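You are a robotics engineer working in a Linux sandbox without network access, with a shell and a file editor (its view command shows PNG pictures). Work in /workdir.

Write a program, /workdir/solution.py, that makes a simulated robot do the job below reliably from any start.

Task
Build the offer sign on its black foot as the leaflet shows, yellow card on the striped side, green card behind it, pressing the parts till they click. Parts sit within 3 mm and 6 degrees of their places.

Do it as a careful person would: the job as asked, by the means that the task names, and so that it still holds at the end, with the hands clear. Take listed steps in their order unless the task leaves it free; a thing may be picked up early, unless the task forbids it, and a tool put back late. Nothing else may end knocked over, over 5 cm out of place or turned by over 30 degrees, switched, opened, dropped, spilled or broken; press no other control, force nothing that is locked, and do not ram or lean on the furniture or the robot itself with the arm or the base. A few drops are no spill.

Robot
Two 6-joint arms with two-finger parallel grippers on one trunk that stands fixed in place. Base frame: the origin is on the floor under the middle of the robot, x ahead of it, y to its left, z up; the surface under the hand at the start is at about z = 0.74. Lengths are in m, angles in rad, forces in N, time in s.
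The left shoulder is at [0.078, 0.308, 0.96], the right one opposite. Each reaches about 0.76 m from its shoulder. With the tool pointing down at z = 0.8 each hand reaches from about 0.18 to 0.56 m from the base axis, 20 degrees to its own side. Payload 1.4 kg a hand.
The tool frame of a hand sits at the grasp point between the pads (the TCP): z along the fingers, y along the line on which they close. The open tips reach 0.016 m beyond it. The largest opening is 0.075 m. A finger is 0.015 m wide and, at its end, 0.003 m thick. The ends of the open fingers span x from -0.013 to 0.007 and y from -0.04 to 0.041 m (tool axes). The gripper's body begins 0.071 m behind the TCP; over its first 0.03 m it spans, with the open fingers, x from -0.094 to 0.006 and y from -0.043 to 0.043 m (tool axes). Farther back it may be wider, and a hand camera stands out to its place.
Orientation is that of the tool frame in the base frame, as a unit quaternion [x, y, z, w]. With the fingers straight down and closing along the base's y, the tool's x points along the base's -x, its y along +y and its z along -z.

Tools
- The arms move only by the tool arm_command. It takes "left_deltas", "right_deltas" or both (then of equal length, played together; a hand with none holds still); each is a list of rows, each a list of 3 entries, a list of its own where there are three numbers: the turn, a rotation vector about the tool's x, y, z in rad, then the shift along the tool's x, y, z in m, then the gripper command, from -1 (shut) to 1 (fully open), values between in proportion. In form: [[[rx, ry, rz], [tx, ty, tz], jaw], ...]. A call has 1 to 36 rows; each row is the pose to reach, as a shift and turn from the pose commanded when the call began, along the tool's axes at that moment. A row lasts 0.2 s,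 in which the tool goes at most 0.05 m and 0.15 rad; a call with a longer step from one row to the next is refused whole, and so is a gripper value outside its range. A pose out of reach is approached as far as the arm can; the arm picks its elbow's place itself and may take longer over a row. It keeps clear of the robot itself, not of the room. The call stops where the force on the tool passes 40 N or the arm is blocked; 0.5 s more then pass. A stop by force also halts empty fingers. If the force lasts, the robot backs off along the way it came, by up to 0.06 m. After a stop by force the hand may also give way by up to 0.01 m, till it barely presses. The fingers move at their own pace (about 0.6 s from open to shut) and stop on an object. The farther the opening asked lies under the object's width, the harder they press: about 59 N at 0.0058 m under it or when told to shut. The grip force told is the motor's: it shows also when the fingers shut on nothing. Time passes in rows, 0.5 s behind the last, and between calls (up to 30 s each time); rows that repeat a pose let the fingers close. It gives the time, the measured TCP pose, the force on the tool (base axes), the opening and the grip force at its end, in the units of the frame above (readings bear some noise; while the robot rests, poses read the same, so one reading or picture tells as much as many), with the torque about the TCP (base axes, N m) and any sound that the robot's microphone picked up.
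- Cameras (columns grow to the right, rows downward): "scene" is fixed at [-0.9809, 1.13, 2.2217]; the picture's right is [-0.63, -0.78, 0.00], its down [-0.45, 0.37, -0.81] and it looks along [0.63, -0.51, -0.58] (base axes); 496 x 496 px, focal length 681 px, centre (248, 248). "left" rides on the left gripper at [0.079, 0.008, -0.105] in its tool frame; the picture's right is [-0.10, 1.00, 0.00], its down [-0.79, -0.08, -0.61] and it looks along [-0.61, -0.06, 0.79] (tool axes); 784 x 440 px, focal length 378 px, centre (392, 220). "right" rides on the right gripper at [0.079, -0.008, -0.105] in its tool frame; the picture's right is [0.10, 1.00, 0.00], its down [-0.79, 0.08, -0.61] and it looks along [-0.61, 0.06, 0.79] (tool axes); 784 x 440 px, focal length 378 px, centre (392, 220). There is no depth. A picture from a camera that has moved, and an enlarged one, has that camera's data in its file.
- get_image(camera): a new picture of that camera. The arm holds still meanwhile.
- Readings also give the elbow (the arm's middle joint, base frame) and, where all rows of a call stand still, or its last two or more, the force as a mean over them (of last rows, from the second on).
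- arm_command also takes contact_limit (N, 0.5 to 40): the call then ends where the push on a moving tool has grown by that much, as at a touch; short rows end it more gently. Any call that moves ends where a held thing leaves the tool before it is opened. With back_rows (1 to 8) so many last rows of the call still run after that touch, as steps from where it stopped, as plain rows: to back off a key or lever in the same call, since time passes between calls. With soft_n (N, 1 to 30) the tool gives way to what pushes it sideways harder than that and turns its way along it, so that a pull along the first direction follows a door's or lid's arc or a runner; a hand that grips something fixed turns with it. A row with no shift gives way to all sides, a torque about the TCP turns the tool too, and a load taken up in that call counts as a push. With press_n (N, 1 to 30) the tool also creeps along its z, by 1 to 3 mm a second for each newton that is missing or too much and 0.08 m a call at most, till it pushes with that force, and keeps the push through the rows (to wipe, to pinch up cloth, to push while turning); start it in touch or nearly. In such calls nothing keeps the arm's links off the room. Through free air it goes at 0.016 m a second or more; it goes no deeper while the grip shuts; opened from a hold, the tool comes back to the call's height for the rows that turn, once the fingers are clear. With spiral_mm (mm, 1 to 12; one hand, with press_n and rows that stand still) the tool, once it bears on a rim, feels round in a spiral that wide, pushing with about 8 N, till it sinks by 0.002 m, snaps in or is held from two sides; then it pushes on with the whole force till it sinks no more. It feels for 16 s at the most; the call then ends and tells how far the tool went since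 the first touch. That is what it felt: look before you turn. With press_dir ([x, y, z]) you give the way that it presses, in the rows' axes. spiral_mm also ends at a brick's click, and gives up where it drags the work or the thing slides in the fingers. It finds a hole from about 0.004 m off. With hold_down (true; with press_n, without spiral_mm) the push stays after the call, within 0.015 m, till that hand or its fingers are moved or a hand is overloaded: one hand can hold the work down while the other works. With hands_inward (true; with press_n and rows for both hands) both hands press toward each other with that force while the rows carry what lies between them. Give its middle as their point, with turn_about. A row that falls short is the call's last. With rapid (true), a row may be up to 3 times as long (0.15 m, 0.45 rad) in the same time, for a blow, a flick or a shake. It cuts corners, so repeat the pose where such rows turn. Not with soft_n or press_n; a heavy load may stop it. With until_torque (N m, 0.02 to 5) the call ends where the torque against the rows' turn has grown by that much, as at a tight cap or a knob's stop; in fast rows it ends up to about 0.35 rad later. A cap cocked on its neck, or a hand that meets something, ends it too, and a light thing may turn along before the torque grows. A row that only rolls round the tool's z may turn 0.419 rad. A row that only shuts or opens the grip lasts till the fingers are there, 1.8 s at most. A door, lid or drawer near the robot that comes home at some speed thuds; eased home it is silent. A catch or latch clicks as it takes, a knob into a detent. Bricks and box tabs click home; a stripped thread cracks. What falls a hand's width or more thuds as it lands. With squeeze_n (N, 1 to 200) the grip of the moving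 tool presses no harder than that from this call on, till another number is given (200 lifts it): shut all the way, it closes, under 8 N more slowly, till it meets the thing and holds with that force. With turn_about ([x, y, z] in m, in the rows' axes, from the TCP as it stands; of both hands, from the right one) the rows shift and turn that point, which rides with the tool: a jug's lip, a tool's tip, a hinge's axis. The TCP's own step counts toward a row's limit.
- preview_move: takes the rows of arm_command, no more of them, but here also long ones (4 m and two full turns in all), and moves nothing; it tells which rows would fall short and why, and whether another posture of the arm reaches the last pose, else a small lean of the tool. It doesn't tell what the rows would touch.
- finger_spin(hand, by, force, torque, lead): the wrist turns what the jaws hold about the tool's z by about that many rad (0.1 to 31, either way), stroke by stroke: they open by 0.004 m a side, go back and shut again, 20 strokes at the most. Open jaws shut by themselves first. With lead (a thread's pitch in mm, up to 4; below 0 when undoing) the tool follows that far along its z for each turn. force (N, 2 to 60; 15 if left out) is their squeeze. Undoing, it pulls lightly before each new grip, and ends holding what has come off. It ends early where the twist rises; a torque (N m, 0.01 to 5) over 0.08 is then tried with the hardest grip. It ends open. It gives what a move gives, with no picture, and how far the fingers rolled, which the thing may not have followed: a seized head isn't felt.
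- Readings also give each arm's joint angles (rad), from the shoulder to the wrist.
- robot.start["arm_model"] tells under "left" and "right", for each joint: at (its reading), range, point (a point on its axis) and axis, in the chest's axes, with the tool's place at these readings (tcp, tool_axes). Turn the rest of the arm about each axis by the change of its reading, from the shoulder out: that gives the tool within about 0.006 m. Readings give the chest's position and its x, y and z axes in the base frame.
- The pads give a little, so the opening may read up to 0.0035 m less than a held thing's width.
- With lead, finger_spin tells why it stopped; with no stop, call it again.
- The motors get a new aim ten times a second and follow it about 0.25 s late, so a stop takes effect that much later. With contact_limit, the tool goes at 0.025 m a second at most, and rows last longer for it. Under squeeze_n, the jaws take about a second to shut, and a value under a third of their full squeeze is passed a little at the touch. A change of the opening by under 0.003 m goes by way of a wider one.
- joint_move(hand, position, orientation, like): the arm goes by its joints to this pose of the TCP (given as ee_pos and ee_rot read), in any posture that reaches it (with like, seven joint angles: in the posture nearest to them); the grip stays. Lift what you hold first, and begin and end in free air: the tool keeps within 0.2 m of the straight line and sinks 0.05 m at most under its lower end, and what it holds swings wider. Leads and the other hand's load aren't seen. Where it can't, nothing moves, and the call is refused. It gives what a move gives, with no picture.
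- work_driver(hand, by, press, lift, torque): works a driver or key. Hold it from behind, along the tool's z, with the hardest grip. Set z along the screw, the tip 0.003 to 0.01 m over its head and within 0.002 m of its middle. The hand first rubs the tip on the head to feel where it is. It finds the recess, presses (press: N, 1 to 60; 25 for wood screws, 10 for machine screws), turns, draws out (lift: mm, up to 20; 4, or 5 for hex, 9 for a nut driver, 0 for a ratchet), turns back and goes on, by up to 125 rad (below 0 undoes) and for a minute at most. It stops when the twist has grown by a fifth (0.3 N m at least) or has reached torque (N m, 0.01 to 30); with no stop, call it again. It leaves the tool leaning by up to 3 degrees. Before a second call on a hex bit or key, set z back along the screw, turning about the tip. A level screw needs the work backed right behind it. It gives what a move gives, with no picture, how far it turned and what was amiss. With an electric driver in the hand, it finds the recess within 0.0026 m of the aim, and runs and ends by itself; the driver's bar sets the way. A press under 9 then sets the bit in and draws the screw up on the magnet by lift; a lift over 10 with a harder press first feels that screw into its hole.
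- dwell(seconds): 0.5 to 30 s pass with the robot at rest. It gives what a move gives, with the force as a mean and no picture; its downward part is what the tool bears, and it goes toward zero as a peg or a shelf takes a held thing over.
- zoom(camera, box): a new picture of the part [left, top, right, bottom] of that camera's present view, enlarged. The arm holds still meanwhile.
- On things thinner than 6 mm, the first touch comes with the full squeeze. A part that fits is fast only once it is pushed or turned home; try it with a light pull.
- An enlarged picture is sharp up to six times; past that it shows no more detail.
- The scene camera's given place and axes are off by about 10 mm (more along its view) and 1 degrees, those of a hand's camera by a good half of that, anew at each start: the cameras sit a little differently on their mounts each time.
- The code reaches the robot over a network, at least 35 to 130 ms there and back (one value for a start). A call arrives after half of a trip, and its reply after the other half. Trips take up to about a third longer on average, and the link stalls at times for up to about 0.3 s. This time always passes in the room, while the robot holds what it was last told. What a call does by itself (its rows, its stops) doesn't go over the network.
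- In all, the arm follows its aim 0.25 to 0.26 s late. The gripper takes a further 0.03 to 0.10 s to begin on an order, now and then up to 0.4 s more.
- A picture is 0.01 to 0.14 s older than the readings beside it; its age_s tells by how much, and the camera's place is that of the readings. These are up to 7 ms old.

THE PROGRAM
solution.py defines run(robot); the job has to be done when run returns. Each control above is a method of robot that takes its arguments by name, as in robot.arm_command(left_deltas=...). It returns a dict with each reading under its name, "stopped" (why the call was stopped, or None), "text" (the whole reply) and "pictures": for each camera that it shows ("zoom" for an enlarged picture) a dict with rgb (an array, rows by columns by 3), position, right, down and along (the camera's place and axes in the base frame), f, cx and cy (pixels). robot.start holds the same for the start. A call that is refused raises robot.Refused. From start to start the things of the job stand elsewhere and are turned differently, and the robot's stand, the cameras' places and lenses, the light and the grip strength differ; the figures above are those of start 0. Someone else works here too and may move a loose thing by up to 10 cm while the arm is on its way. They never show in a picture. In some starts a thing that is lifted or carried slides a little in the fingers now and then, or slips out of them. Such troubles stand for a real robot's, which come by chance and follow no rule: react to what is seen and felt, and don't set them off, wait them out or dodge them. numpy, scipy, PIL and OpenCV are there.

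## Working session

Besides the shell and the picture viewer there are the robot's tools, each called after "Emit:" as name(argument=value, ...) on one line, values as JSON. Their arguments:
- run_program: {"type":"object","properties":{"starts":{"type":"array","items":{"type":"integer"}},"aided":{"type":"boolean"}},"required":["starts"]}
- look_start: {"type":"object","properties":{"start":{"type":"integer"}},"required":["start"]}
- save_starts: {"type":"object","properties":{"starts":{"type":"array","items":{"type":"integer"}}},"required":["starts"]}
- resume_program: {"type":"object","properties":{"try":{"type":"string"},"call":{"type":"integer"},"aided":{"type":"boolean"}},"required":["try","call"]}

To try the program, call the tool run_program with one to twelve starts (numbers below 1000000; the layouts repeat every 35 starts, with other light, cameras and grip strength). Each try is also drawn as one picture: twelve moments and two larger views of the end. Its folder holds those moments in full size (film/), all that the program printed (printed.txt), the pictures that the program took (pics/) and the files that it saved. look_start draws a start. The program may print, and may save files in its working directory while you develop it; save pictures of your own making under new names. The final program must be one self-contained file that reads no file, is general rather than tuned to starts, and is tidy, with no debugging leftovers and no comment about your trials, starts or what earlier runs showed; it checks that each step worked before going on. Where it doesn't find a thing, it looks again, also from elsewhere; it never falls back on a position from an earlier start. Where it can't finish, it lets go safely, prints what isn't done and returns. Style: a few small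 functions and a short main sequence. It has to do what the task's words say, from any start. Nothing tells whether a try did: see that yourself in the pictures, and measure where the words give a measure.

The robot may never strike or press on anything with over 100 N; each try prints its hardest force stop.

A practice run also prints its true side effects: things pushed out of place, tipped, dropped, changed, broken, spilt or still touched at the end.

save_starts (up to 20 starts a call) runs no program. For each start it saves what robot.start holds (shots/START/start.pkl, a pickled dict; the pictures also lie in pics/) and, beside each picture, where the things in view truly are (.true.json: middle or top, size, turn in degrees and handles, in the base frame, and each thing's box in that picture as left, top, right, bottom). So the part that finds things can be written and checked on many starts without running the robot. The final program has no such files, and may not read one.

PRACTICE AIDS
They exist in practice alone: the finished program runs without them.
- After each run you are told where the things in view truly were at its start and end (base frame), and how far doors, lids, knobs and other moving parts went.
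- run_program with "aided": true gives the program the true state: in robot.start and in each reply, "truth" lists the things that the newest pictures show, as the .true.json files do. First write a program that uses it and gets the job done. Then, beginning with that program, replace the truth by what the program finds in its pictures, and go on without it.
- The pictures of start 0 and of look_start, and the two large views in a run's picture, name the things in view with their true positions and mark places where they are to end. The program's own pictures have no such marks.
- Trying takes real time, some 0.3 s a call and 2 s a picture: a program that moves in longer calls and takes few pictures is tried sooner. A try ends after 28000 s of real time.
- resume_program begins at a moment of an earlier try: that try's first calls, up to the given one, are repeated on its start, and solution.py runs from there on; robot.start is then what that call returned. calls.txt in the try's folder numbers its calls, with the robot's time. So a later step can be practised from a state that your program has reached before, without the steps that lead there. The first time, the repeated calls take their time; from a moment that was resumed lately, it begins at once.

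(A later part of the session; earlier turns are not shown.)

```bash
cd /workdir && cat src/f_rig.py src/g_find.py
```

```text
# ---------------------------------------------------------------- arms and cameras

OPEN = 0.075
GOOD_FIT = 0.52
STRETCHED = 0.75
HOME = {side: solve_arm(side, pointing((0.25, s * 0.44, 1.03), -s * 45 * DEG, 15 * DEG)) for side, s in zip(SIDES, (1, -1))}


def tool_reading(reply, side):
    return pose(reply[side + '_ee_pos'], Rotation.from_quat(reply[side + '_ee_rot']).as_rotvec())


def merit(fits):
    return np.average([fit.score for fit in fits], weights=[fit.share + 0.01 for fit in fits])


class Rig:
    """The robot's arms and hand cameras, and what they have found out."""

    def __init__(self, robot):
        self.robot, self.world, self.catches = robot, World(), 0
        self.room = [(TABLE_TOP, np.eye(4)), (TRUNK, np.eye(4))]
        self.note(robot.start)
        self.aim, self.jaw = dict(self.world.joints), dict.fromkeys(SIDES, OPEN)
        self.weight, self.axial = dict.fromkeys(SIDES, 0.0), dict.fromkeys(SIDES, False)
        self.lens, self.views, self.tried, self.holding, self.last_seen = {}, [], [], None, {}
        for side in SIDES:
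            data = robot.start['pictures'][side]
            self.lens[side] = Picture(side, data)
            self.world.put(side + ' camera', side, inv(tool_reading(robot.start, side)) @ camera_pose(data), spread(4, 4, 7, 0.6, 0.6, 0.6))
            self.world.put('fingers', side, np.eye(4), spread(0.2, 0.2, 0.2, 0.1, 0.1, 0.1))
            self.measure([self.lens[side]], 'fingers')
        self.world.forget('fingers')

    def note(self, reply):
        for side in SIDES:
            self.world.read(side, solve_arm(side, tool_reading(reply, side)), reply[side + '_gripper_width'])
        return self.listen(reply)

    def listen(self, reply):
        """Counts the catches that are shut: one snaps as it takes and pops as it lets go."""
        text = reply['text']
        self.catches += text.count('snap') + text.count('click') - text.count('pop')
        return reply

    def drive(self, side, path, pace=0.04, hold=0):
        """Plays a path of commanded joint angles, at most pace a row. A stretched arm gets more time to come to rest."""
        rows = []
        for a, b in zip([self.aim[side]] + path, path):
            poses = [links(side, q)[-1] for q in np.linspace(a, b, 9)]
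            length, angle = 8 * np.max([gap(*pair) for pair in zip(poses, poses[1:])], 0)
            rows += list(np.linspace(a, b, int(1.05 * max(length / pace, angle / 0.13)) + 2)[1:])
        rows += rows[-1:] * (hold + 5 * (rows[-1][2] < STRETCHED))
        for k in range(0, len(rows), 36):
            back, jaw = inv(links(side, self.aim[side])[-1]), float(2 * self.jaw[side] / OPEN - 1)
            twists = [to_twist(back @ links(side, q)[-1]).tolist() for q in rows[k:k + 36]]
            self.world.stir(side, rows[k:k + 36])
            reply = self.note(self.robot.arm_command(**{side + '_deltas': [[x[3:], x[:3], jaw] for x in twists]}))
            self.aim[side] = rows[k:k + 36][-1]
            if reply['stopped'] or 'out of reach' in reply['text']:
                self.aim[side] = self.world.joints[side]
                raise Trouble(f'the {side} arm was stopped: {reply["stopped"] or "out of reach"}')

    def pushing(self, side, q, force, point=None):
        """The command under which the soft arm stays at q while its tool pushes upward with this force."""
        frames = links(side, q)
        return q + joint_torques(frames, force * UP, frames[-1, :3, 3] if point is None else point) / STIFFNESS

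    def joints_for(self, side, T):
        q = self.world.joints_for(side, T).clip(JOINT_LOW, JOINT_HIGH)
        if gap(self.world.true_links(side, q)[-1], T)[0] > 0.008:
            raise Trouble(f'the {side} arm cannot reach there')
        return self.pushing(side, q, self.weight[side])

    def glide(self, side, goal, pace=0.015):
        """Moves the tool along a straight line."""
        start = self.world.where(side)
        step = to_twist(inv(start) @ goal)
        shares = np.linspace(0, 1, int(norm(step[:3]) / 0.03) + 2)[1:]
        self.drive(side, [self.joints_for(side, start @ from_twist(step * s)) for s in shares], pace, hold=1)

    def settle(self, name, goal, within):
        """Corrects the command until the hand, or the part in it, is at the goal in spite of the joints' friction."""
        world, side = self.world, self.world.carrier(name)
        for k in range(9):
            now = world.where(name)
            q = world.joints_for(side, goal @ inv(now) @ world.where(side))
            miss = now[:3, 3] - goal[:3, 3]
            log('    settle', (miss / MM).round(2), round(gap(now, goal)[1] / DEG, 2))  #D
            if max(norm(miss * (1, 1, 0.35)), 0.06 * gap(now, goal)[1]) < within * (1 + k / 8):
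                break
            if gap(links(side, self.aim[side])[3], links(side, self.pushing(side, world.joints[side], self.weight[side]))[3])[0] > 0.012:
                raise Trouble(f'the {side} arm is up against something')
            self.drive(side, [(self.aim[side] + 0.7 * (q - world.joints[side])).clip(JOINT_LOW, JOINT_HIGH)], 0.01)

    def grip(self, side, width):
        if width != self.jaw[side]:
            self.jaw[side] = width
            self.drive(side, [self.aim[side]], hold=3)

    def held(self, side):
        return next((name for name in PARTS if self.world.base.get(name) == side), None)

    def lose(self, name):
        if name in self.world.scene():
            self.last_seen[name] = self.world.where(name)
        self.world.forget(name)

    def travel(self, side, goal, pace=0.04):
        """Goes to these joint angles along a path that keeps clear of all that is known."""
        if abs(goal - self.world.joints[side]).max() > 0.02:
            path = find_path(self.world, self.room, side, goal)
            self.drive(side, [self.pushing(side, q, self.weight[side]) for q in path], pace, hold=3)

    def shoot(self, side, points=None):
        """A picture from that hand, enlarged round these points if there are any."""
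        lens = self.lens[side]
        at = np.array([(0, 0), lens.size]) if points is None else lens.pixels(apply(inv(self.world.where(side + ' camera')), points)).clip(0, lens.size)
        half = lens.size / 2 * np.clip(((np.ptp(at, axis=0) + 14) / lens.size).max(), 1 / 6, 1)
        middle = ((at.min(0) + at.max(0)) / 2).clip(half, lens.size - half)
        if half[0] < 0.42 * lens.size[0]:
            data = self.listen(self.robot.zoom(camera=side, box=[round(v) for v in np.r_[middle - half, middle + half]]))['pictures']['zoom']
        else:
            data = self.listen(self.robot.get_image(camera=side))['pictures'][side]
        return Picture(side, data)

    def screens(self, side, name):
        """What may hide the thing from that hand's camera, in the camera's frame and with a margin."""
        if name == 'fingers':
            return []
        world = self.world
        groups = ((placed(world.scene(name)), 0.0), (world.arm(side)[:3] + world.arm(OTHER[side]) + self.room[1:2], 1.2 * MM))
        back = inv(world.where(side + ' camera'))
        return [([(shape, back @ T) for shape, T in bodies], grow) for bodies, grow in groups]

    def fit(self, picture, name):
        T, doubt, _ = self.world.between(picture.side + ' camera', name)
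        return locate(picture, SHAPES[name], T, doubt, self.screens(picture.side, name))

    def absorb(self, pictures, name):
        """Fits a thing to each picture in turn and learns from the fits that are good."""
        fits = []
        for picture in pictures:
            if fit := self.fit(picture, name):
                show(self, picture, name, fit)  #D
                fit.good = fit.quality > GOOD_FIT and fit.surprise < 35
                fits.append(fit)
                if fit.good:
                    self.world.learn(picture.side + ' camera', name, fit)
        return fits

    def measure(self, pictures, name, slack=None):
        """True if the pictures show the thing, False if they do not, None if it would be out of their view.

        With slack it may have shifted by about that much.
        """
        state, before = vars(self.world), copy.deepcopy(vars(self.world))
        fits = self.absorb(pictures, name)
        if slack is not None and any(fit.share > 0.3 and (fit.quality < GOOD_FIT + 0.08 or fit.surprise > 22) for fit in fits):
            unshifted = dict(state)
            state.update(before)
            self.world.loosen(name, slack)
            wide = self.absorb([fit.outline.picture for fit in sorted(fits, key=lambda fit: -fit.share)], name)
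            if any(fit.share > 0.3 and fit.quality > GOOD_FIT + 0.08 for fit in wide) and merit(wide) > merit(fits) + 0.06:
                log('  shifted', name)  #D
                fits = wide
            else:
                state.update(unshifted)
        return any(fit.good for fit in fits) if fits else None


# ---------------------------------------------------------------- finding things

# Bounds on log(red/green), log(green/blue) and log(green), all against the table's.
COLOURS = {'yellow': ((-0.3, 0.5, -0.4), (0.08, 9, 9)), 'white': ((-0.33, -0.4, 0.03), (-0.1, -0.13, 9)), 'red': ((0.5, -0.5, -9), (9, 0.2, 9)),
           'orange': ((0.22, 0.3, -9), (9, 9, 9)), 'green': ((-9, 0.15, -0.8), (-0.35, 9, 9)), 'black': ((-0.6, -0.7, -9), (-0.05, -0.1, -0.55)),
           'table': ((-0.12, -0.15, -0.8), (0.12, 0.2, 0.35))}
HUES = dict.fromkeys(PARTS, 'white') | {'arrow': 'red', 'star': 'orange', 'frame': 'black'}
# By which patch a thing is spotted: its colour, its middle (mm) and its usual area as seen (square mm).
BEACONS = {'foot': ('yellow', (0, -32, 12), 450), 'arrow': ('red', (18, 0, 12), 1000), 'star': ('orange', (0, 0, 30), 1100),
           'block': ('green', (0, -58, 42), 1500), 'rail': ('white', (0, 0, 10), 2000), 'stem': ('white', (0, 0, 83), 200)}
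# Where the hands look from: x, y to the hand's own side, z, yaw inward and tilt.
LOOKOUTS = ((0.27, 0.14, 1.04, 10, 12), (0.23, 0.15, 1.0, 12, -3), (0.31, 0.14, 1.09, 8, 24), (0.3, 0.33, 1.05, 30, 15),
            (0.38, 0.13, 1.03, -5, 15), (0.3, 0.3, 1.03, -10, 8), (0.42, 0.28, 1.03, 50, 15), (0.25, 0.3, 1.0, 30, -3))
ON_TABLE = spread(1, 1, 0.3, 0.1, 0.1, 1)
STANDING = spread(12, 12, 0.3, 0.1, 0.1, 10)
FALLEN = spread(6, 6, 8, 6, 6, 6)


def colour_masks(picture):
    level = np.log(picture.rgb + 4)
    hue = np.dstack([level[..., 0] - level[..., 1], level[..., 1] - level[..., 2], level[..., 1]])
    brown = hue[((hue[..., :2] > (0.06, 0.1)) & (hue[..., :2] < (0.45, 0.6))).all(2) & (hue[..., 2] > 3.5)]
    if len(brown) > 500:
        hue -= np.median(brown[brown[:, 2] > np.percentile(brown[:, 2], 75) - 0.35], 0)
    return {name: ((hue > low) & (hue < high)).all(2) for name, (low, high) in COLOURS.items()}


def patches(rig, picture, masks, name):
    """Where patches of the thing's colour and size lie, likeliest first."""
    colour, middle, usual = BEACONS[name]
    camera, known = rig.world.where(picture.side + ' camera'), placed(rig.world.scene(name))
    mask = cv2.morphologyEx(masks[colour].astype(np.uint8), cv2.MORPH_CLOSE, np.ones((3, 3)))
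    _, _, stats, centres = cv2.connectedComponentsWithStats(mask)
    found = []
    for count, ray in zip(stats[1:, 4], picture.rays(centres[1:]) @ camera[:3, :3].T):
        depth = (TABLE + middle[2] * MM - camera[2, 3]) / min(ray[2], -0.01)
        place, odd = camera[:3, 3] + depth * ray, abs(np.log(count * (depth / picture.f / MM) ** 2 / usual))
        if odd < 1.7 and 0.14 < place[0] < 0.8 and abs(place[1]) < 0.5 and not hidden(place[None], camera[:3, 3], known, 1 * MM)[0]:
            found.append((odd, place))
    return [place for _, place in sorted(found, key=lambda item: item[0])[:8]]


def ground_points(camera, picture, pixels, height=0.0):
    """Where the rays through these pixels come down to this height over the table."""
    rays = picture.rays(pixels) @ camera[:3, :3].T
    return camera[:3, 3] + rays * (TABLE + height - camera[2, 3]) / np.minimum(rays[..., 2:], -0.01)


def strays(rig, picture, masks, name, near):
    """The pixels of the largest patches near that place that are neither bare table nor a known thing."""
    world, square = rig.world, np.ones((3, 3))
    camera, bare = world.where(picture.side + ' camera'), masks['table'].astype(np.uint8)
    top = cv2.fillConvexPoly(np.zeros_like(bare), cv2.convexHull(np.argwhere(cv2.erode(bare, square, iterations=4))[:, ::-1].astype(np.int32)), 1)
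    y, x = np.nonzero(top > bare)
    points, scene = ground_points(camera, picture, np.c_[x, y]), world.scene()
    keep = norm(points[:, :2] - near[:2]) < 0.25
    for thing, T in scene.items():
        own = masks[HUES[name]][y, x] & (thing == 'block' or thing == 'foot' and name != 'frame')
        keep[keep & ~own] = ~hidden(points[keep & ~own], camera[:3, 3], [(SHAPES[thing], T)], 3 * MM)
    keep[keep] = ~hidden(points[keep], camera[:3, 3], world.arm(picture.side)[:3] + world.arm(OTHER[picture.side]) + rig.room[2:], 2 * MM)
    mask = np.zeros_like(bare)
    mask[y[keep], x[keep]] = 1
    mask = cv2.morphologyEx(mask, cv2.MORPH_OPEN, square)
    count, labels = cv2.connectedComponents(cv2.dilate(mask, square, iterations=3))
    found = [np.argwhere((labels == k) & (mask > 0))[:, ::-1] for k in range(1, count)]
    return sorted([patch for patch in found if len(patch) > 120], key=lambda patch: norm(ground_points(camera, picture, patch.mean(0))[:2] - near[:2]) - 0.003 * len(patch) ** 0.5)[:3]


def lying_poses(rig, picture, masks, name, patch):
    """Poses, found by a random search, in which the part would cover the patch and no bare table."""
    shape, random, camera = SHAPES[name], np.random.default_rng(0), rig.world.where(picture.side + ' camera')
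    dots = np.vstack([shape.corners[ConvexHull(shape.corners).vertices], random.choice(shape.dots, 50)]) - shape.centre
    ways = np.array([(np.cos(a), np.sin(a)) for a in np.arange(24) * 15 * DEG]).T
    extents = random.choice(patch, 60) @ ways
    inland = cv2.distanceTransform(cv2.erode(masks['table'].astype(np.uint8), np.ones((2, 2))), cv2.DIST_L2, 3)

    def judge(guesses):
        turned = dots @ Rotation.from_quat(guesses[:, :4]).as_matrix().transpose(0, 2, 1)
        height = -turned[..., 2:].min(1)
        middles = ground_points(camera, picture, guesses[:, 4:], height)
        at = picture.pixels(apply(inv(camera), turned + middles[:, None])).clip(0, picture.size - 1)
        spilt = inland[at[..., 1].astype(int), at[..., 0].astype(int)]
        left_out = (extents - (at @ ways).max(1)[:, None]).max(2)
        return spilt.clip(0, 15).mean(1) + 2 * left_out.clip(0, 15).mean(1) + 4 * height[:, 0], middles
    guesses = np.c_[unit(random.normal(size=(1500, 4))), random.normal(patch.mean(0), 10, (1500, 2))]
    costs = judge(guesses)[0]
    for step in np.geomspace(1, 0.08, 70):
        trials = guesses + step * random.normal(size=guesses.shape) * (0.12, 0.12, 0.12, 0.12, 8, 8)
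        trial_costs = judge(trials)[0]
        guesses, costs = np.where((trial_costs < costs)[:, None], trials, guesses), np.minimum(costs, trial_costs)
        best = np.argsort(costs)[:max(150, int(0.95 * len(costs)))]
        guesses, costs = guesses[best], costs[best]
    poses = []
    for guess, middle in zip(guesses, judge(guesses)[1]):
        T = pose(middle, Rotation.from_quat(guess[:4]).as_rotvec()) @ pose(-shape.centre)
        if len(poses) < 40 and all(gap(T @ turn, other)[1] > 8 * DEG for other in poses for turn in PARTS[name].turns):
            poses.append(T)
    return poses


def likely_poses(rig, picture, masks, name):
    """Groups of poses at which to look for the thing, each with its slack."""
    world, last, groups = rig.world, rig.last_seen.get(name), []
    if name in BEACONS:
        yaws = np.arange(0, 360 / (len(PARTS[name].turns) if name in PARTS else 1), 15) * DEG
        groups += [([yawed(yaw, place) @ pose(-np.array(BEACONS[name][1]) * MM) for yaw in yaws], STANDING) for place in patches(rig, picture, masks, name)]
    if name == 'block' and last is not None:
        steps = np.arange(-2, 3)
        groups.append(([pose((0.045 * x, 0.045 * y, 0)) @ last @ yawed(15 * DEG * turn) for x, y, turn in itertools.product(steps, steps, steps)], STANDING))
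    if name in STEPS and last is not None:
        groups += [(lying_poses(rig, picture, masks, name, patch), FALLEN) for patch in strays(rig, picture, masks, name, last[:3, 3])]
        homes = [(PARTS[name].mate, PARTS[name].seat)] + [('block', pose(place)) for thing, (place, _) in ON_BLOCK.items() if thing == name]
        groups += [([world.where(base) @ local], FALLEN / 2) for base, local in homes if base in world.scene()]
    return groups


def recognise(rig, picture, name, starts, slack):
    """The fit of the thing near any of these poses that most edges speak for, and the pose that it began from."""
    world, camera, ranked, fits = rig.world, picture.side + ' camera', [], []
    screens = rig.screens(picture.side, name)
    for T in starts:
        world.put(name, None, T, slack)
        seen, doubt, _ = world.between(camera, name)
        outline = Outline(picture, SHAPES[name], seen, screens)
        if outline.count > 20 and outline.share > 0.5:
            ranked.append((guesses(picture, outline, seen, doubt, most=3)[0][0], T))
    for _, T in sorted(ranked, key=lambda item: -item[0])[:5 if slack is STANDING else 12]:
        world.put(name, None, T, slack)
        fits.append((rig.fit(picture, name), T))
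    world.forget(name)
    return max([(fit, T) for fit, T in fits if fit and fit.share > 0.6], key=lambda item: (item[0].score - 0.4) * item[0].outline.count, default=(None, None))


def spot(rig, picture, masks, name):
    """Tries the thing's likely poses in the picture, and the best of them again in enlarged ones."""
    world, side, shape, tried, checked = rig.world, picture.side, SHAPES[name], [], []
    for starts, slack in likely_poses(rig, picture, masks, name):
        fit, T = recognise(rig, picture, name, starts, slack)
        log('  patch', name, len(starts), starts[0][:3, 3].round(3), fit and (round(fit.quality, 2), round(fit.share, 2)))  #D
        if fit and fit.quality > GOOD_FIT - 0.05:
            tried.append((fit.score, [start for start in starts if slack is FALLEN or gap(start, T)[0] < 0.08], slack, world.where(side + ' camera') @ fit.T))
    for _, starts, slack, T in sorted(tried, key=lambda item: -item[0])[:3]:
        close = rig.shoot(side, apply(T, (shape.corners - shape.centre) * 1.3 + shape.centre))
        fit, _ = recognise(rig, close, name, starts + [T], slack)
        log('  close', name, len(starts), fit and (round(fit.quality, 2), round(fit.share, 2)))  #D
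        if fit and fit.quality > GOOD_FIT + 0.06:
            checked.append((fit.quality + 0.03 * (slack is STANDING), fit, slack))
            if name not in rig.last_seen or fit.quality > 0.72:
                break
    if checked:
        _, fit, slack = max(checked, key=lambda item: item[0])
        T = world.where(side + ' camera') @ fit.T
        world.put(name, None, yawed(np.arctan2(T[1, 0], T[0, 0]), (*T[:2, 3], TABLE)) if slack is STANDING else T, 2 * slack)
        if not rig.measure([fit.outline.picture], name):
            world.forget(name)


def find(rig, names):
    """Looks from one lookout after the other, with each hand at least once, until these things are found."""
    world = rig.world
    for name in names:
        rig.lose(name)
    for x, y, z, yaw, tilt in LOOKOUTS:
        for side, s in (('right', -1), ('left', 1)):
            lookout = solve_arm(side, pointing((x, s * y, z), -s * yaw * DEG, tilt * DEG))
            if clearance(world.arm(side, lookout), world.arm(OTHER[side]), 0.05) < 0.04:
                rig.travel(OTHER[side], HOME[OTHER[side]])
            rig.travel(side, lookout)
            picture = rig.shoot(side)
            masks = colour_masks(picture)
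            rig.views.append((picture, masks['table'], world.joints[side]))
            for name in BEACONS:
                if name in world.scene() and (fit := rig.fit(picture, name)) and fit.share > 0.7:
                    rig.measure([picture], name)
            for name in names:
                if name not in world.base:
                    spot(rig, picture, masks, name)
        if len(rig.views) >= 4 and all(name in world.base for name in names):
            return
    raise Trouble('could not find the ' + ' and the '.join(name for name in names if name not in world.base))


def open_table(rig, points):
    """Which of these points were seen to be bare table, or lie behind a known thing."""
    world, bare = rig.world, np.zeros(len(points), bool)
    for picture, mask, q in rig.views:
        camera = world.true_links(picture.side, q)[-1] @ world.local[picture.side + ' camera']
        at = picture.pixels(apply(inv(camera), points))
        x, y = np.round(at).astype(int).clip(0, picture.size - 1).T
        bare |= picture.inside(at) & (mask[y, x] | hidden(points, camera[:3, 3], placed(world.scene()), 4 * MM))
    return bare
```

```bash
cd /workdir && cat src/h_plan.py
```

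```text
# ---------------------------------------------------------------- planning

JAW_ROOM = 0.022
ARM_ROOM = 0.015
WAY_IN = 0.055
# goal, turn: where the part can be set in this grip, if anywhere, and in which symmetric turn; axial: the hand comes along its fingers.
Grasp = collections.namedtuple('Grasp', 'cost name side grip width turn goal axial', defaults=(None, None, None, np.eye(4), None, False))


def find_path(world, fixtures, side, goal):
    """Joint angles to pass on the way to the goal. Near its ends the path may come as close to things as they do."""
    start, scene = world.joints[side], world.scene()
    load = {name: inv(world.where(side)) @ scene.pop(name) for name in list(scene) if world.carrier(name) == side}
    things, robot = placed(scene) + fixtures, world.arm(OTHER[side])

    def probe(q):
        bodies = world.arm(side, q)
        tool = bodies[2][1]
        bodies += placed({name: tool @ T for name, T in load.items()})
        return min(clearance(bodies, things), clearance(bodies, robot, 0.04) - ARM_ROOM), tool
    ends = [probe(start), probe(goal)]
    if ends[1][0] < -0.012:
        raise Trouble(f'there is no room for the {side} arm')

    def shortfall(path):
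        worst = 0.0
        for a, b in zip([start] + path, path):
            for q in np.linspace(a, b, int(abs(b - a) @ (30, 30, 20, 16, 14, 7)) + 3)[1:]:
                free, tool = probe(q)
                worst = max(worst, min([0.02] + [least - 0.002 + 0.2 * gap(tool, end)[0] for least, end in ends]) - free)
                if worst > best[0]:
                    return worst
        return worst

    def lifted(height):
        return [world.joints_for(side, raised(T, max(0.0, height - T[2, 3]))).clip(JOINT_LOW + 0.05, JOINT_HIGH - 0.05) for _, T in ends]
    random, best = np.random.default_rng(0), (0.006, None)
    heights = np.arange(min(T[2, 3] for _, T in ends) + 0.03, 1.16, 0.03)
    paths = [[]] + [lifted(z) for z in heights] + [[a, HOME[side], b] for a, b in map(lifted, heights[::2])]
    for _ in range(150):
        a, b = lifted(random.uniform(0.8, 1.15))
        paths.append([a, ((a + b) / 2 + random.normal(0, 0.3, 6)).clip(JOINT_LOW + 0.1, JOINT_HIGH - 0.1), b])
    for k, path in enumerate(paths):
        worst = shortfall(path + [goal])
        if worst <= best[0]:
            best = (worst, path + [goal])
        if worst <= 0:
            break
    log('  path', side, k, len(paths), round(best[0] / MM, 1))  #D
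    if best[1] is None:
        raise Trouble(f'no free way for the {side} arm')
    return best[1]


def strain(world, side, tools):
    """How awkward these tool poses are for the arm's joints; infinite out of reach."""
    q = world.joints_for(side, tools)
    cost = 2 * np.exp(-room(q).clip(0) / 0.15) + (q[..., 4] / (55 * DEG)) ** 2 + 8 * np.exp(-((q[..., 2] - FOREARM_SKEW) / 0.3) ** 2)
    return np.where(room(q) > 0.04, cost, np.inf)


def posture_cost(world, side, tools, lift):
    """The strain at these tool poses and over them; a tool that leans a little forward is best."""
    lean = np.arctan2(-tools[..., 2, 0], -tools[..., 2, 2])
    return ((lean - 25 * DEG) / (35 * DEG)) ** 2 + 40 * tools[..., 2, 1] ** 2 + strain(world, side, tools) + strain(world, side, raised(tools, lift))


def crowding_cost(rig, side, tool, width, bodies):
    """How near the arm comes to things with its tool there; infinite if it touches."""
    world = rig.world
    arm = world.arm(side, world.joints_for(side, tool), width)
    fingers, rest = clearance(arm[:2], bodies), clearance(arm[2:], bodies + rig.room) - 0.002
    if min(fingers, rest, clearance(arm[:2], rig.room) + 0.5 * MM) < 0.8 * MM:
        return np.inf
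    guarded = [world.arm(side, world.joints_for(side, raised(tool, z)), OPEN, as_read=True) for z in (0, 0.04) if tool[0, 3] < 0.33]
    trunk = min([clearance(arm[:3], rig.room[1:2]) for arm in guarded], default=0.03) - 0.005
    return 4 * np.exp(-fingers / 0.003) + 4 * np.exp(-rest / 0.006) + 4 * np.exp(-trunk / 0.005) if trunk > 0 else np.inf


def pick_costs(rig, scene, name, side, grips, costs):
    """The costs of these grips where the part lies now, with more for crowded ones and for those that were tried before."""
    for grasp in rig.tried:
        if (grasp.name, grasp.side) == (name, side):
            costs = costs + 1.5 * (np.sum(grips.poses[:, :3, :3] * grasp.grip[:3, :3], (1, 2)) > 2.96)
    for k in np.flatnonzero(costs < 30):
        costs[k] += crowding_cost(rig, side, scene[name] @ grips.poses[k], min(OPEN, grips.widths[k] + JAW_ROOM), placed(scene))
    return np.where(costs < 30, costs, np.inf)


def grip_costs(rig, scene, name):
    """For each hand, the cost of taking the part from above in each grip that can set it."""
    grips = PARTS[name].grips
    return {side: pick_costs(rig, scene, name, side, grips, grips.costs + posture_cost(rig.world, side, scene[name] @ grips.poses, 0.03)) for side in SIDES}


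def place_costs(rig, name, side, goals):
    """The cost of each symmetric turn and grip at these goals, by reach alone."""
    part = PARTS[name]
    return posture_cost(rig.world, side, (goals[..., None, :, :] @ part.turns)[..., None, :, :] @ part.grips.poses, max(0.03, part.clear + 0.015))


def plan_grasp(rig, scene, name, goal, picks=None):
    """The cheapest way to take a part from where it stands to a goal; its cost is infinite if there is none."""
    part, bodies, best = PARTS[name], placed(scene | {name: goal}), Grasp(np.inf, name)
    for side, costs in (picks or grip_costs(rig, scene, name)).items():
        costs = costs + place_costs(rig, name, side, goal)
        for turn, k in zip(*np.unravel_index(np.argsort(costs, None), costs.shape)):
            if costs[turn, k] >= best.cost:
                break
            grip, width = part.grips.poses[k], part.grips.widths[k]
            cost = costs[turn, k] + crowding_cost(rig, side, raised(goal, part.short) @ part.turns[turn] @ grip, width + 0.012, bodies)
            if cost < best.cost:
                best = Grasp(cost, name, side, grip, width, part.turns[turn], goal)
    return best


def plan_regrasp(rig, name):
    """The cheapest way to hold a part where it sits."""
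    grips, picks = PARTS[name].grips, grip_costs(rig, rig.world.scene(), name)
    side = min(SIDES, key=lambda side: picks[side].min())
    k = np.argmin(picks[side])
    return Grasp(picks[side][k], name, side, grips.poses[k], grips.widths[k])


def seat_on(foot, name):
    part = PARTS[name]
    return foot if name == 'foot' else seat_on(foot, part.mate) @ part.seat


def free_spots(rig, scene, name):
    """Upright poses on the bare table with room round the part, and how crowded each is."""
    shape, others = SHAPES[name], placed({other: T for other, T in scene.items() if other != name})
    x, y = np.mgrid[0.15:0.7:0.005, -0.45:0.45:0.005]
    cells = np.stack([x, y, np.full_like(x, TABLE)], -1)
    points = cells.reshape(-1, 3)
    bare = cv2.medianBlur(open_table(rig, points).reshape(x.shape).astype(np.uint8), 5)
    free = cv2.distanceTransform(np.pad(bare, 1), cv2.DIST_L2, 3)[1:-1, 1:-1] * 0.005 + 0.01
    for other, T in others:
        hull = cv2.convexHull(np.round((apply(T, other.corners)[:, 1::-1] - cells[0, 0, 1::-1]) / 0.005).astype(np.int32))
        free = np.minimum(free, cv2.distanceTransform(cv2.fillConvexPoly(np.ones_like(bare), hull, 0), cv2.DIST_L2, 3) * 0.005)
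    spots = np.array([yawed(yaw * DEG, cell) for cell in cells[20:80:3, 30:150:3].reshape(-1, 3) for yaw in range(0, 360, 15)])
    (x0, y0, _), (x1, y1, _) = shape.corners.min(0), shape.corners.max(0)
    cover = np.array([(a, b, 0, 1) for a in np.linspace(x0, x1, 7) for b in np.linspace(y0, y1, 5)])
    at = np.round(((spots @ cover.T)[:, :2] - cells[0, 0, :2, None]) / 0.005).astype(int)
    least = free[at[:, 0].clip(0, x.shape[0] - 1), at[:, 1].clip(0, x.shape[1] - 1)].min(1)
    return spots[least > 0.022], 8 * np.exp(-least[least > 0.022] / 0.02)


def in_the_way(scene, name, goal):
    """Whether something stands in the straight, low way of the part to the goal."""
    start, others = raised(scene[name], 0.02), placed({other: T for other, T in scene.items() if other != name})
    step = to_twist(inv(scene[name]) @ goal)
    return clearance([(SHAPES[name], start @ from_twist(step * share)) for share in np.linspace(0.1, 0.9, 9)], others) < 0.015


def plan_foot(rig):
    """A move of the foot to where all parts are easiest to set, or None if it may as well stay."""
    scene = rig.world.scene()
    picks = {name: grip_costs(rig, scene, name) for name in PARTS}
    spots, costs = free_spots(rig, scene, 'foot')
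    costs += 8 * norm(spots[:, :2, 3] - scene['foot'][:2, 3]) + 15 * norm(spots[:, :2, 3] - (0.4, 0))
    shortlist = np.argsort(costs)[:1200]
    spots, costs = spots[shortlist], costs[shortlist]
    rough = costs.copy()
    for name in PARTS:
        by_hand = [(picks[name][side] + place_costs(rig, name, side, seat_on(spots, name))).min((1, 2)) for side in SIDES]
        rough += np.minimum(np.min(by_hand, 0), 200 if name == 'foot' else 25)

    def building_cost(foot):
        now, total = scene | {'foot': foot}, 0.0
        for name in STEPS:
            total += min(plan_grasp(rig, now, name, seat_on(foot, name)).cost, 25 if name in BEACONS else 60)
            now[name] = seat_on(foot, name)
            if name == 'frame':
                total += min(plan_grasp(rig, now, name, now[name]).cost, 60)
        return total
    best = (building_cost(scene['foot']) + 15 * norm(scene['foot'][:2, 3] - (0.4, 0)) - 3, None)
    log('  foot stays', round(best[0], 1))  #D
    for _ in range(min(6, len(spots))):
        k = np.argmin(rough)
        move = plan_grasp(rig, scene, 'foot', spots[k], picks['foot'])
        total = costs[k] + move.cost + building_cost(spots[k]) + 12 * in_the_way(scene, 'foot', spots[k])
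        log('  foot to', spots[k][:2, 3].round(3), round(np.arctan2(spots[k][1, 0], spots[k][0, 0]) / DEG), round(rough[k], 1), round(total, 1))  #D
        best = min(best, (total, move), key=lambda item: item[0])
        rough[(norm(spots[:, :3, 3] - spots[k, :3, 3]) < 0.04) & (spots[:, :3, 0] @ spots[k, :3, 0] > 0.9)] = np.inf
    return best[1]


def plan_meeting(rig, giver, seat):
    """Where the part in the giver's grasp is best handed over, and the other hand's grasp: one that can set it, if there is any."""
    world, name, part, side = rig.world, giver.name, PARTS[giver.name], OTHER[giver.side]
    random, scene = np.random.default_rng(len(rig.tried)), placed(world.scene(name))
    places = np.tile(np.eye(4), (12000, 1, 1))
    places[:, :3, :3] = Rotation.from_quat(random.normal(size=(len(places), 4))).as_matrix()
    places[:, :3, 3] = random.uniform((0.3, -0.2, 0.88), (0.52, 0.2, 1.15), (len(places), 3))
    places = places @ inv(giver.grip)
    giving = sum(strain(world, giver.side, drawn_back(places @ giver.grip, way)) for way in (0, WAY_IN))
    places, giving = places[giving < 6], giving[giving < 6]
    setting = part.grips.costs + place_costs(rig, name, side, seat)
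    options = [Grasp(setting[turn, k], name, side, part.grips.poses[k], part.grips.widths[k], part.turns[turn], seat, True)
               for k, turn in enumerate(setting.argmin(0)) if setting[turn, k] < 25]
    options += [Grasp(30 + cost, name, side, grip, width, axial=True) for grip, width, cost in zip(*vars(part.pinches).values())][::3]
    best = (np.inf, None, None)
    for taker in sorted(options, key=lambda grasp: grasp.cost):
        if taker.cost + 2 > best[0]:
            break
        costs = taker.cost + giving + sum(strain(world, side, drawn_back(places @ taker.grip, way)) for way in (0, WAY_IN))
        if taker.goal is not None:
            costs += crowding_cost(rig, side, raised(seat, part.short) @ taker.turn @ taker.grip, taker.width + 0.012, scene + placed({name: seat}))
        for k in np.argsort(costs)[:6]:
            if costs[k] < best[0]:
                best = min(best, (costs[k] + meeting_cost(rig, places[k], (giver, taker), scene), places[k], taker), key=lambda item: item[0])
    return best


def meeting_cost(rig, place, grasps, scene):
    """How near two arms that hold a part at this place come to each other and to things, also as either draws back."""
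    world, cost, part = rig.world, 0.0, placed({grasps[0].name: place})
    for ways in ((0, 0), (0, WAY_IN), (WAY_IN, 0)):
        stances = [(grasp.side, world.joints_for(grasp.side, drawn_back(place @ grasp.grip, way)), min(OPEN, grasp.width + JAW_ROOM)) for grasp, way in zip(grasps, ways)]
        first, second = (world.arm(*stance) for stance in stances)
        read = [world.arm(*stance, as_read=True) for stance in stances]
        least = min(clearance(first, second), clearance(*read), clearance(first + second + part, scene + rig.room) - 0.01,
                    clearance(read[0][:4] + read[1][:4], rig.room[1:2]) - 0.005, clearance(second[2:], part), 10 * clearance(second[:2], part))
        if least < 0.006:
            return np.inf
        cost += 6 * np.exp(-least / 0.008)
    return cost


def plan_pinch(rig, name, seat):
    """A way to pick the part up however it lies, such that the other hand can take it over."""
    world, scene, found = rig.world, rig.world.scene(), []
    grips = copy.deepcopy(PARTS[name].pinches)
    rises = (scene[name] @ grips.poses)[:, 2]
    lowest = rises[:, 3] + 0.016 * rises[:, 2] - 0.005 * abs(rises[:, 0]) - np.minimum(OPEN, grips.widths + JAW_ROOM) / 2 * abs(rises[:, 1])
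    short = (TABLE + 1.8 * MM - lowest).clip(0) / np.maximum(-rises[:, 2], 0.3)
    grips.poses[:, :3, 3] -= short[:, None] * grips.poses[:, :3, 2]
    for side in SIDES:
        costs = grips.costs + np.where(short < 0.014, 400 * short, np.inf) + sum(strain(world, side, drawn_back(scene[name] @ grips.poses, way)) for way in (0, 0.03))
        costs = pick_costs(rig, scene, name, side, grips, costs)
        for k in np.argsort(costs)[:6]:
            if costs[k] < np.inf:
                grasp = Grasp(costs[k], name, side, grips.poses[k], grips.widths[k], axial=True)
                found.append((costs[k] + plan_meeting(rig, grasp, seat)[0], grasp))
                log('  pinch', side, k // 72, k % 72, round(costs[k], 1), round(found[-1][0], 1))  #D
                if found[-1][0] < costs[k] + 20:
                    break
    cost, grasp = min(found, key=lambda item: item[0], default=(np.inf, Grasp(np.inf, name)))
    return grasp._replace(cost=cost)


def plan_watch(rig, side, points, across):
    """Joint angles from which that hand's camera sees these points well, across that direction."""
    world, target = rig.world, points.mean(0)
    mount, scene = world.local[side + ' camera'], placed(world.scene())
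    others = world.arm(OTHER[side])
    views = []
    for yaw, dip, off, distance in itertools.product(range(-180, 180, 12), (18, 27, 36), (21, 42), (0.27, 0.32, 0.38, 0.45)):
        T = pointing((0, 0, 0), yaw * DEG, (90 - dip - off) * DEG)
        sight = apply(T, (-np.sin(off * DEG), 0, np.cos(off * DEG)))
        T[:3, 3] = target - distance * sight - apply(T, mount[:3, 3])
        cost = 8 * distance + abs(dip - 24) / 20 + 4 * (unit(sight[:2]) @ unit(across[:2])) ** 2
        views.append((cost, T))
    costs, tools = (np.array(column) for column in zip(*views))
    q = world.joints_for(side, tools)
    costs += np.where(room(q) > 0.08, 0.4 * norm(q - HOME[side]) + 2 * (q[:, 2] < STRETCHED), np.inf)
    best = (np.inf, HOME[side])
    for k in np.argsort(costs):
        if costs[k] >= best[0]:
            break
        arm = world.arm(side, q[k], OPEN)
        if clearance(arm, others, 0.05) > 0.045 and clearance(arm, scene + rig.room) > 0.028:
            eye = apply(arm[2][1], mount[:3, 3])
            covered = hidden(points + 0.015 * unit(eye - points), eye, arm[:3] + others + scene, 1 * MM).mean()
            best = min(best, (costs[k] + 8 * covered, q[k]), key=lambda item: item[0])
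    return best[1]
```

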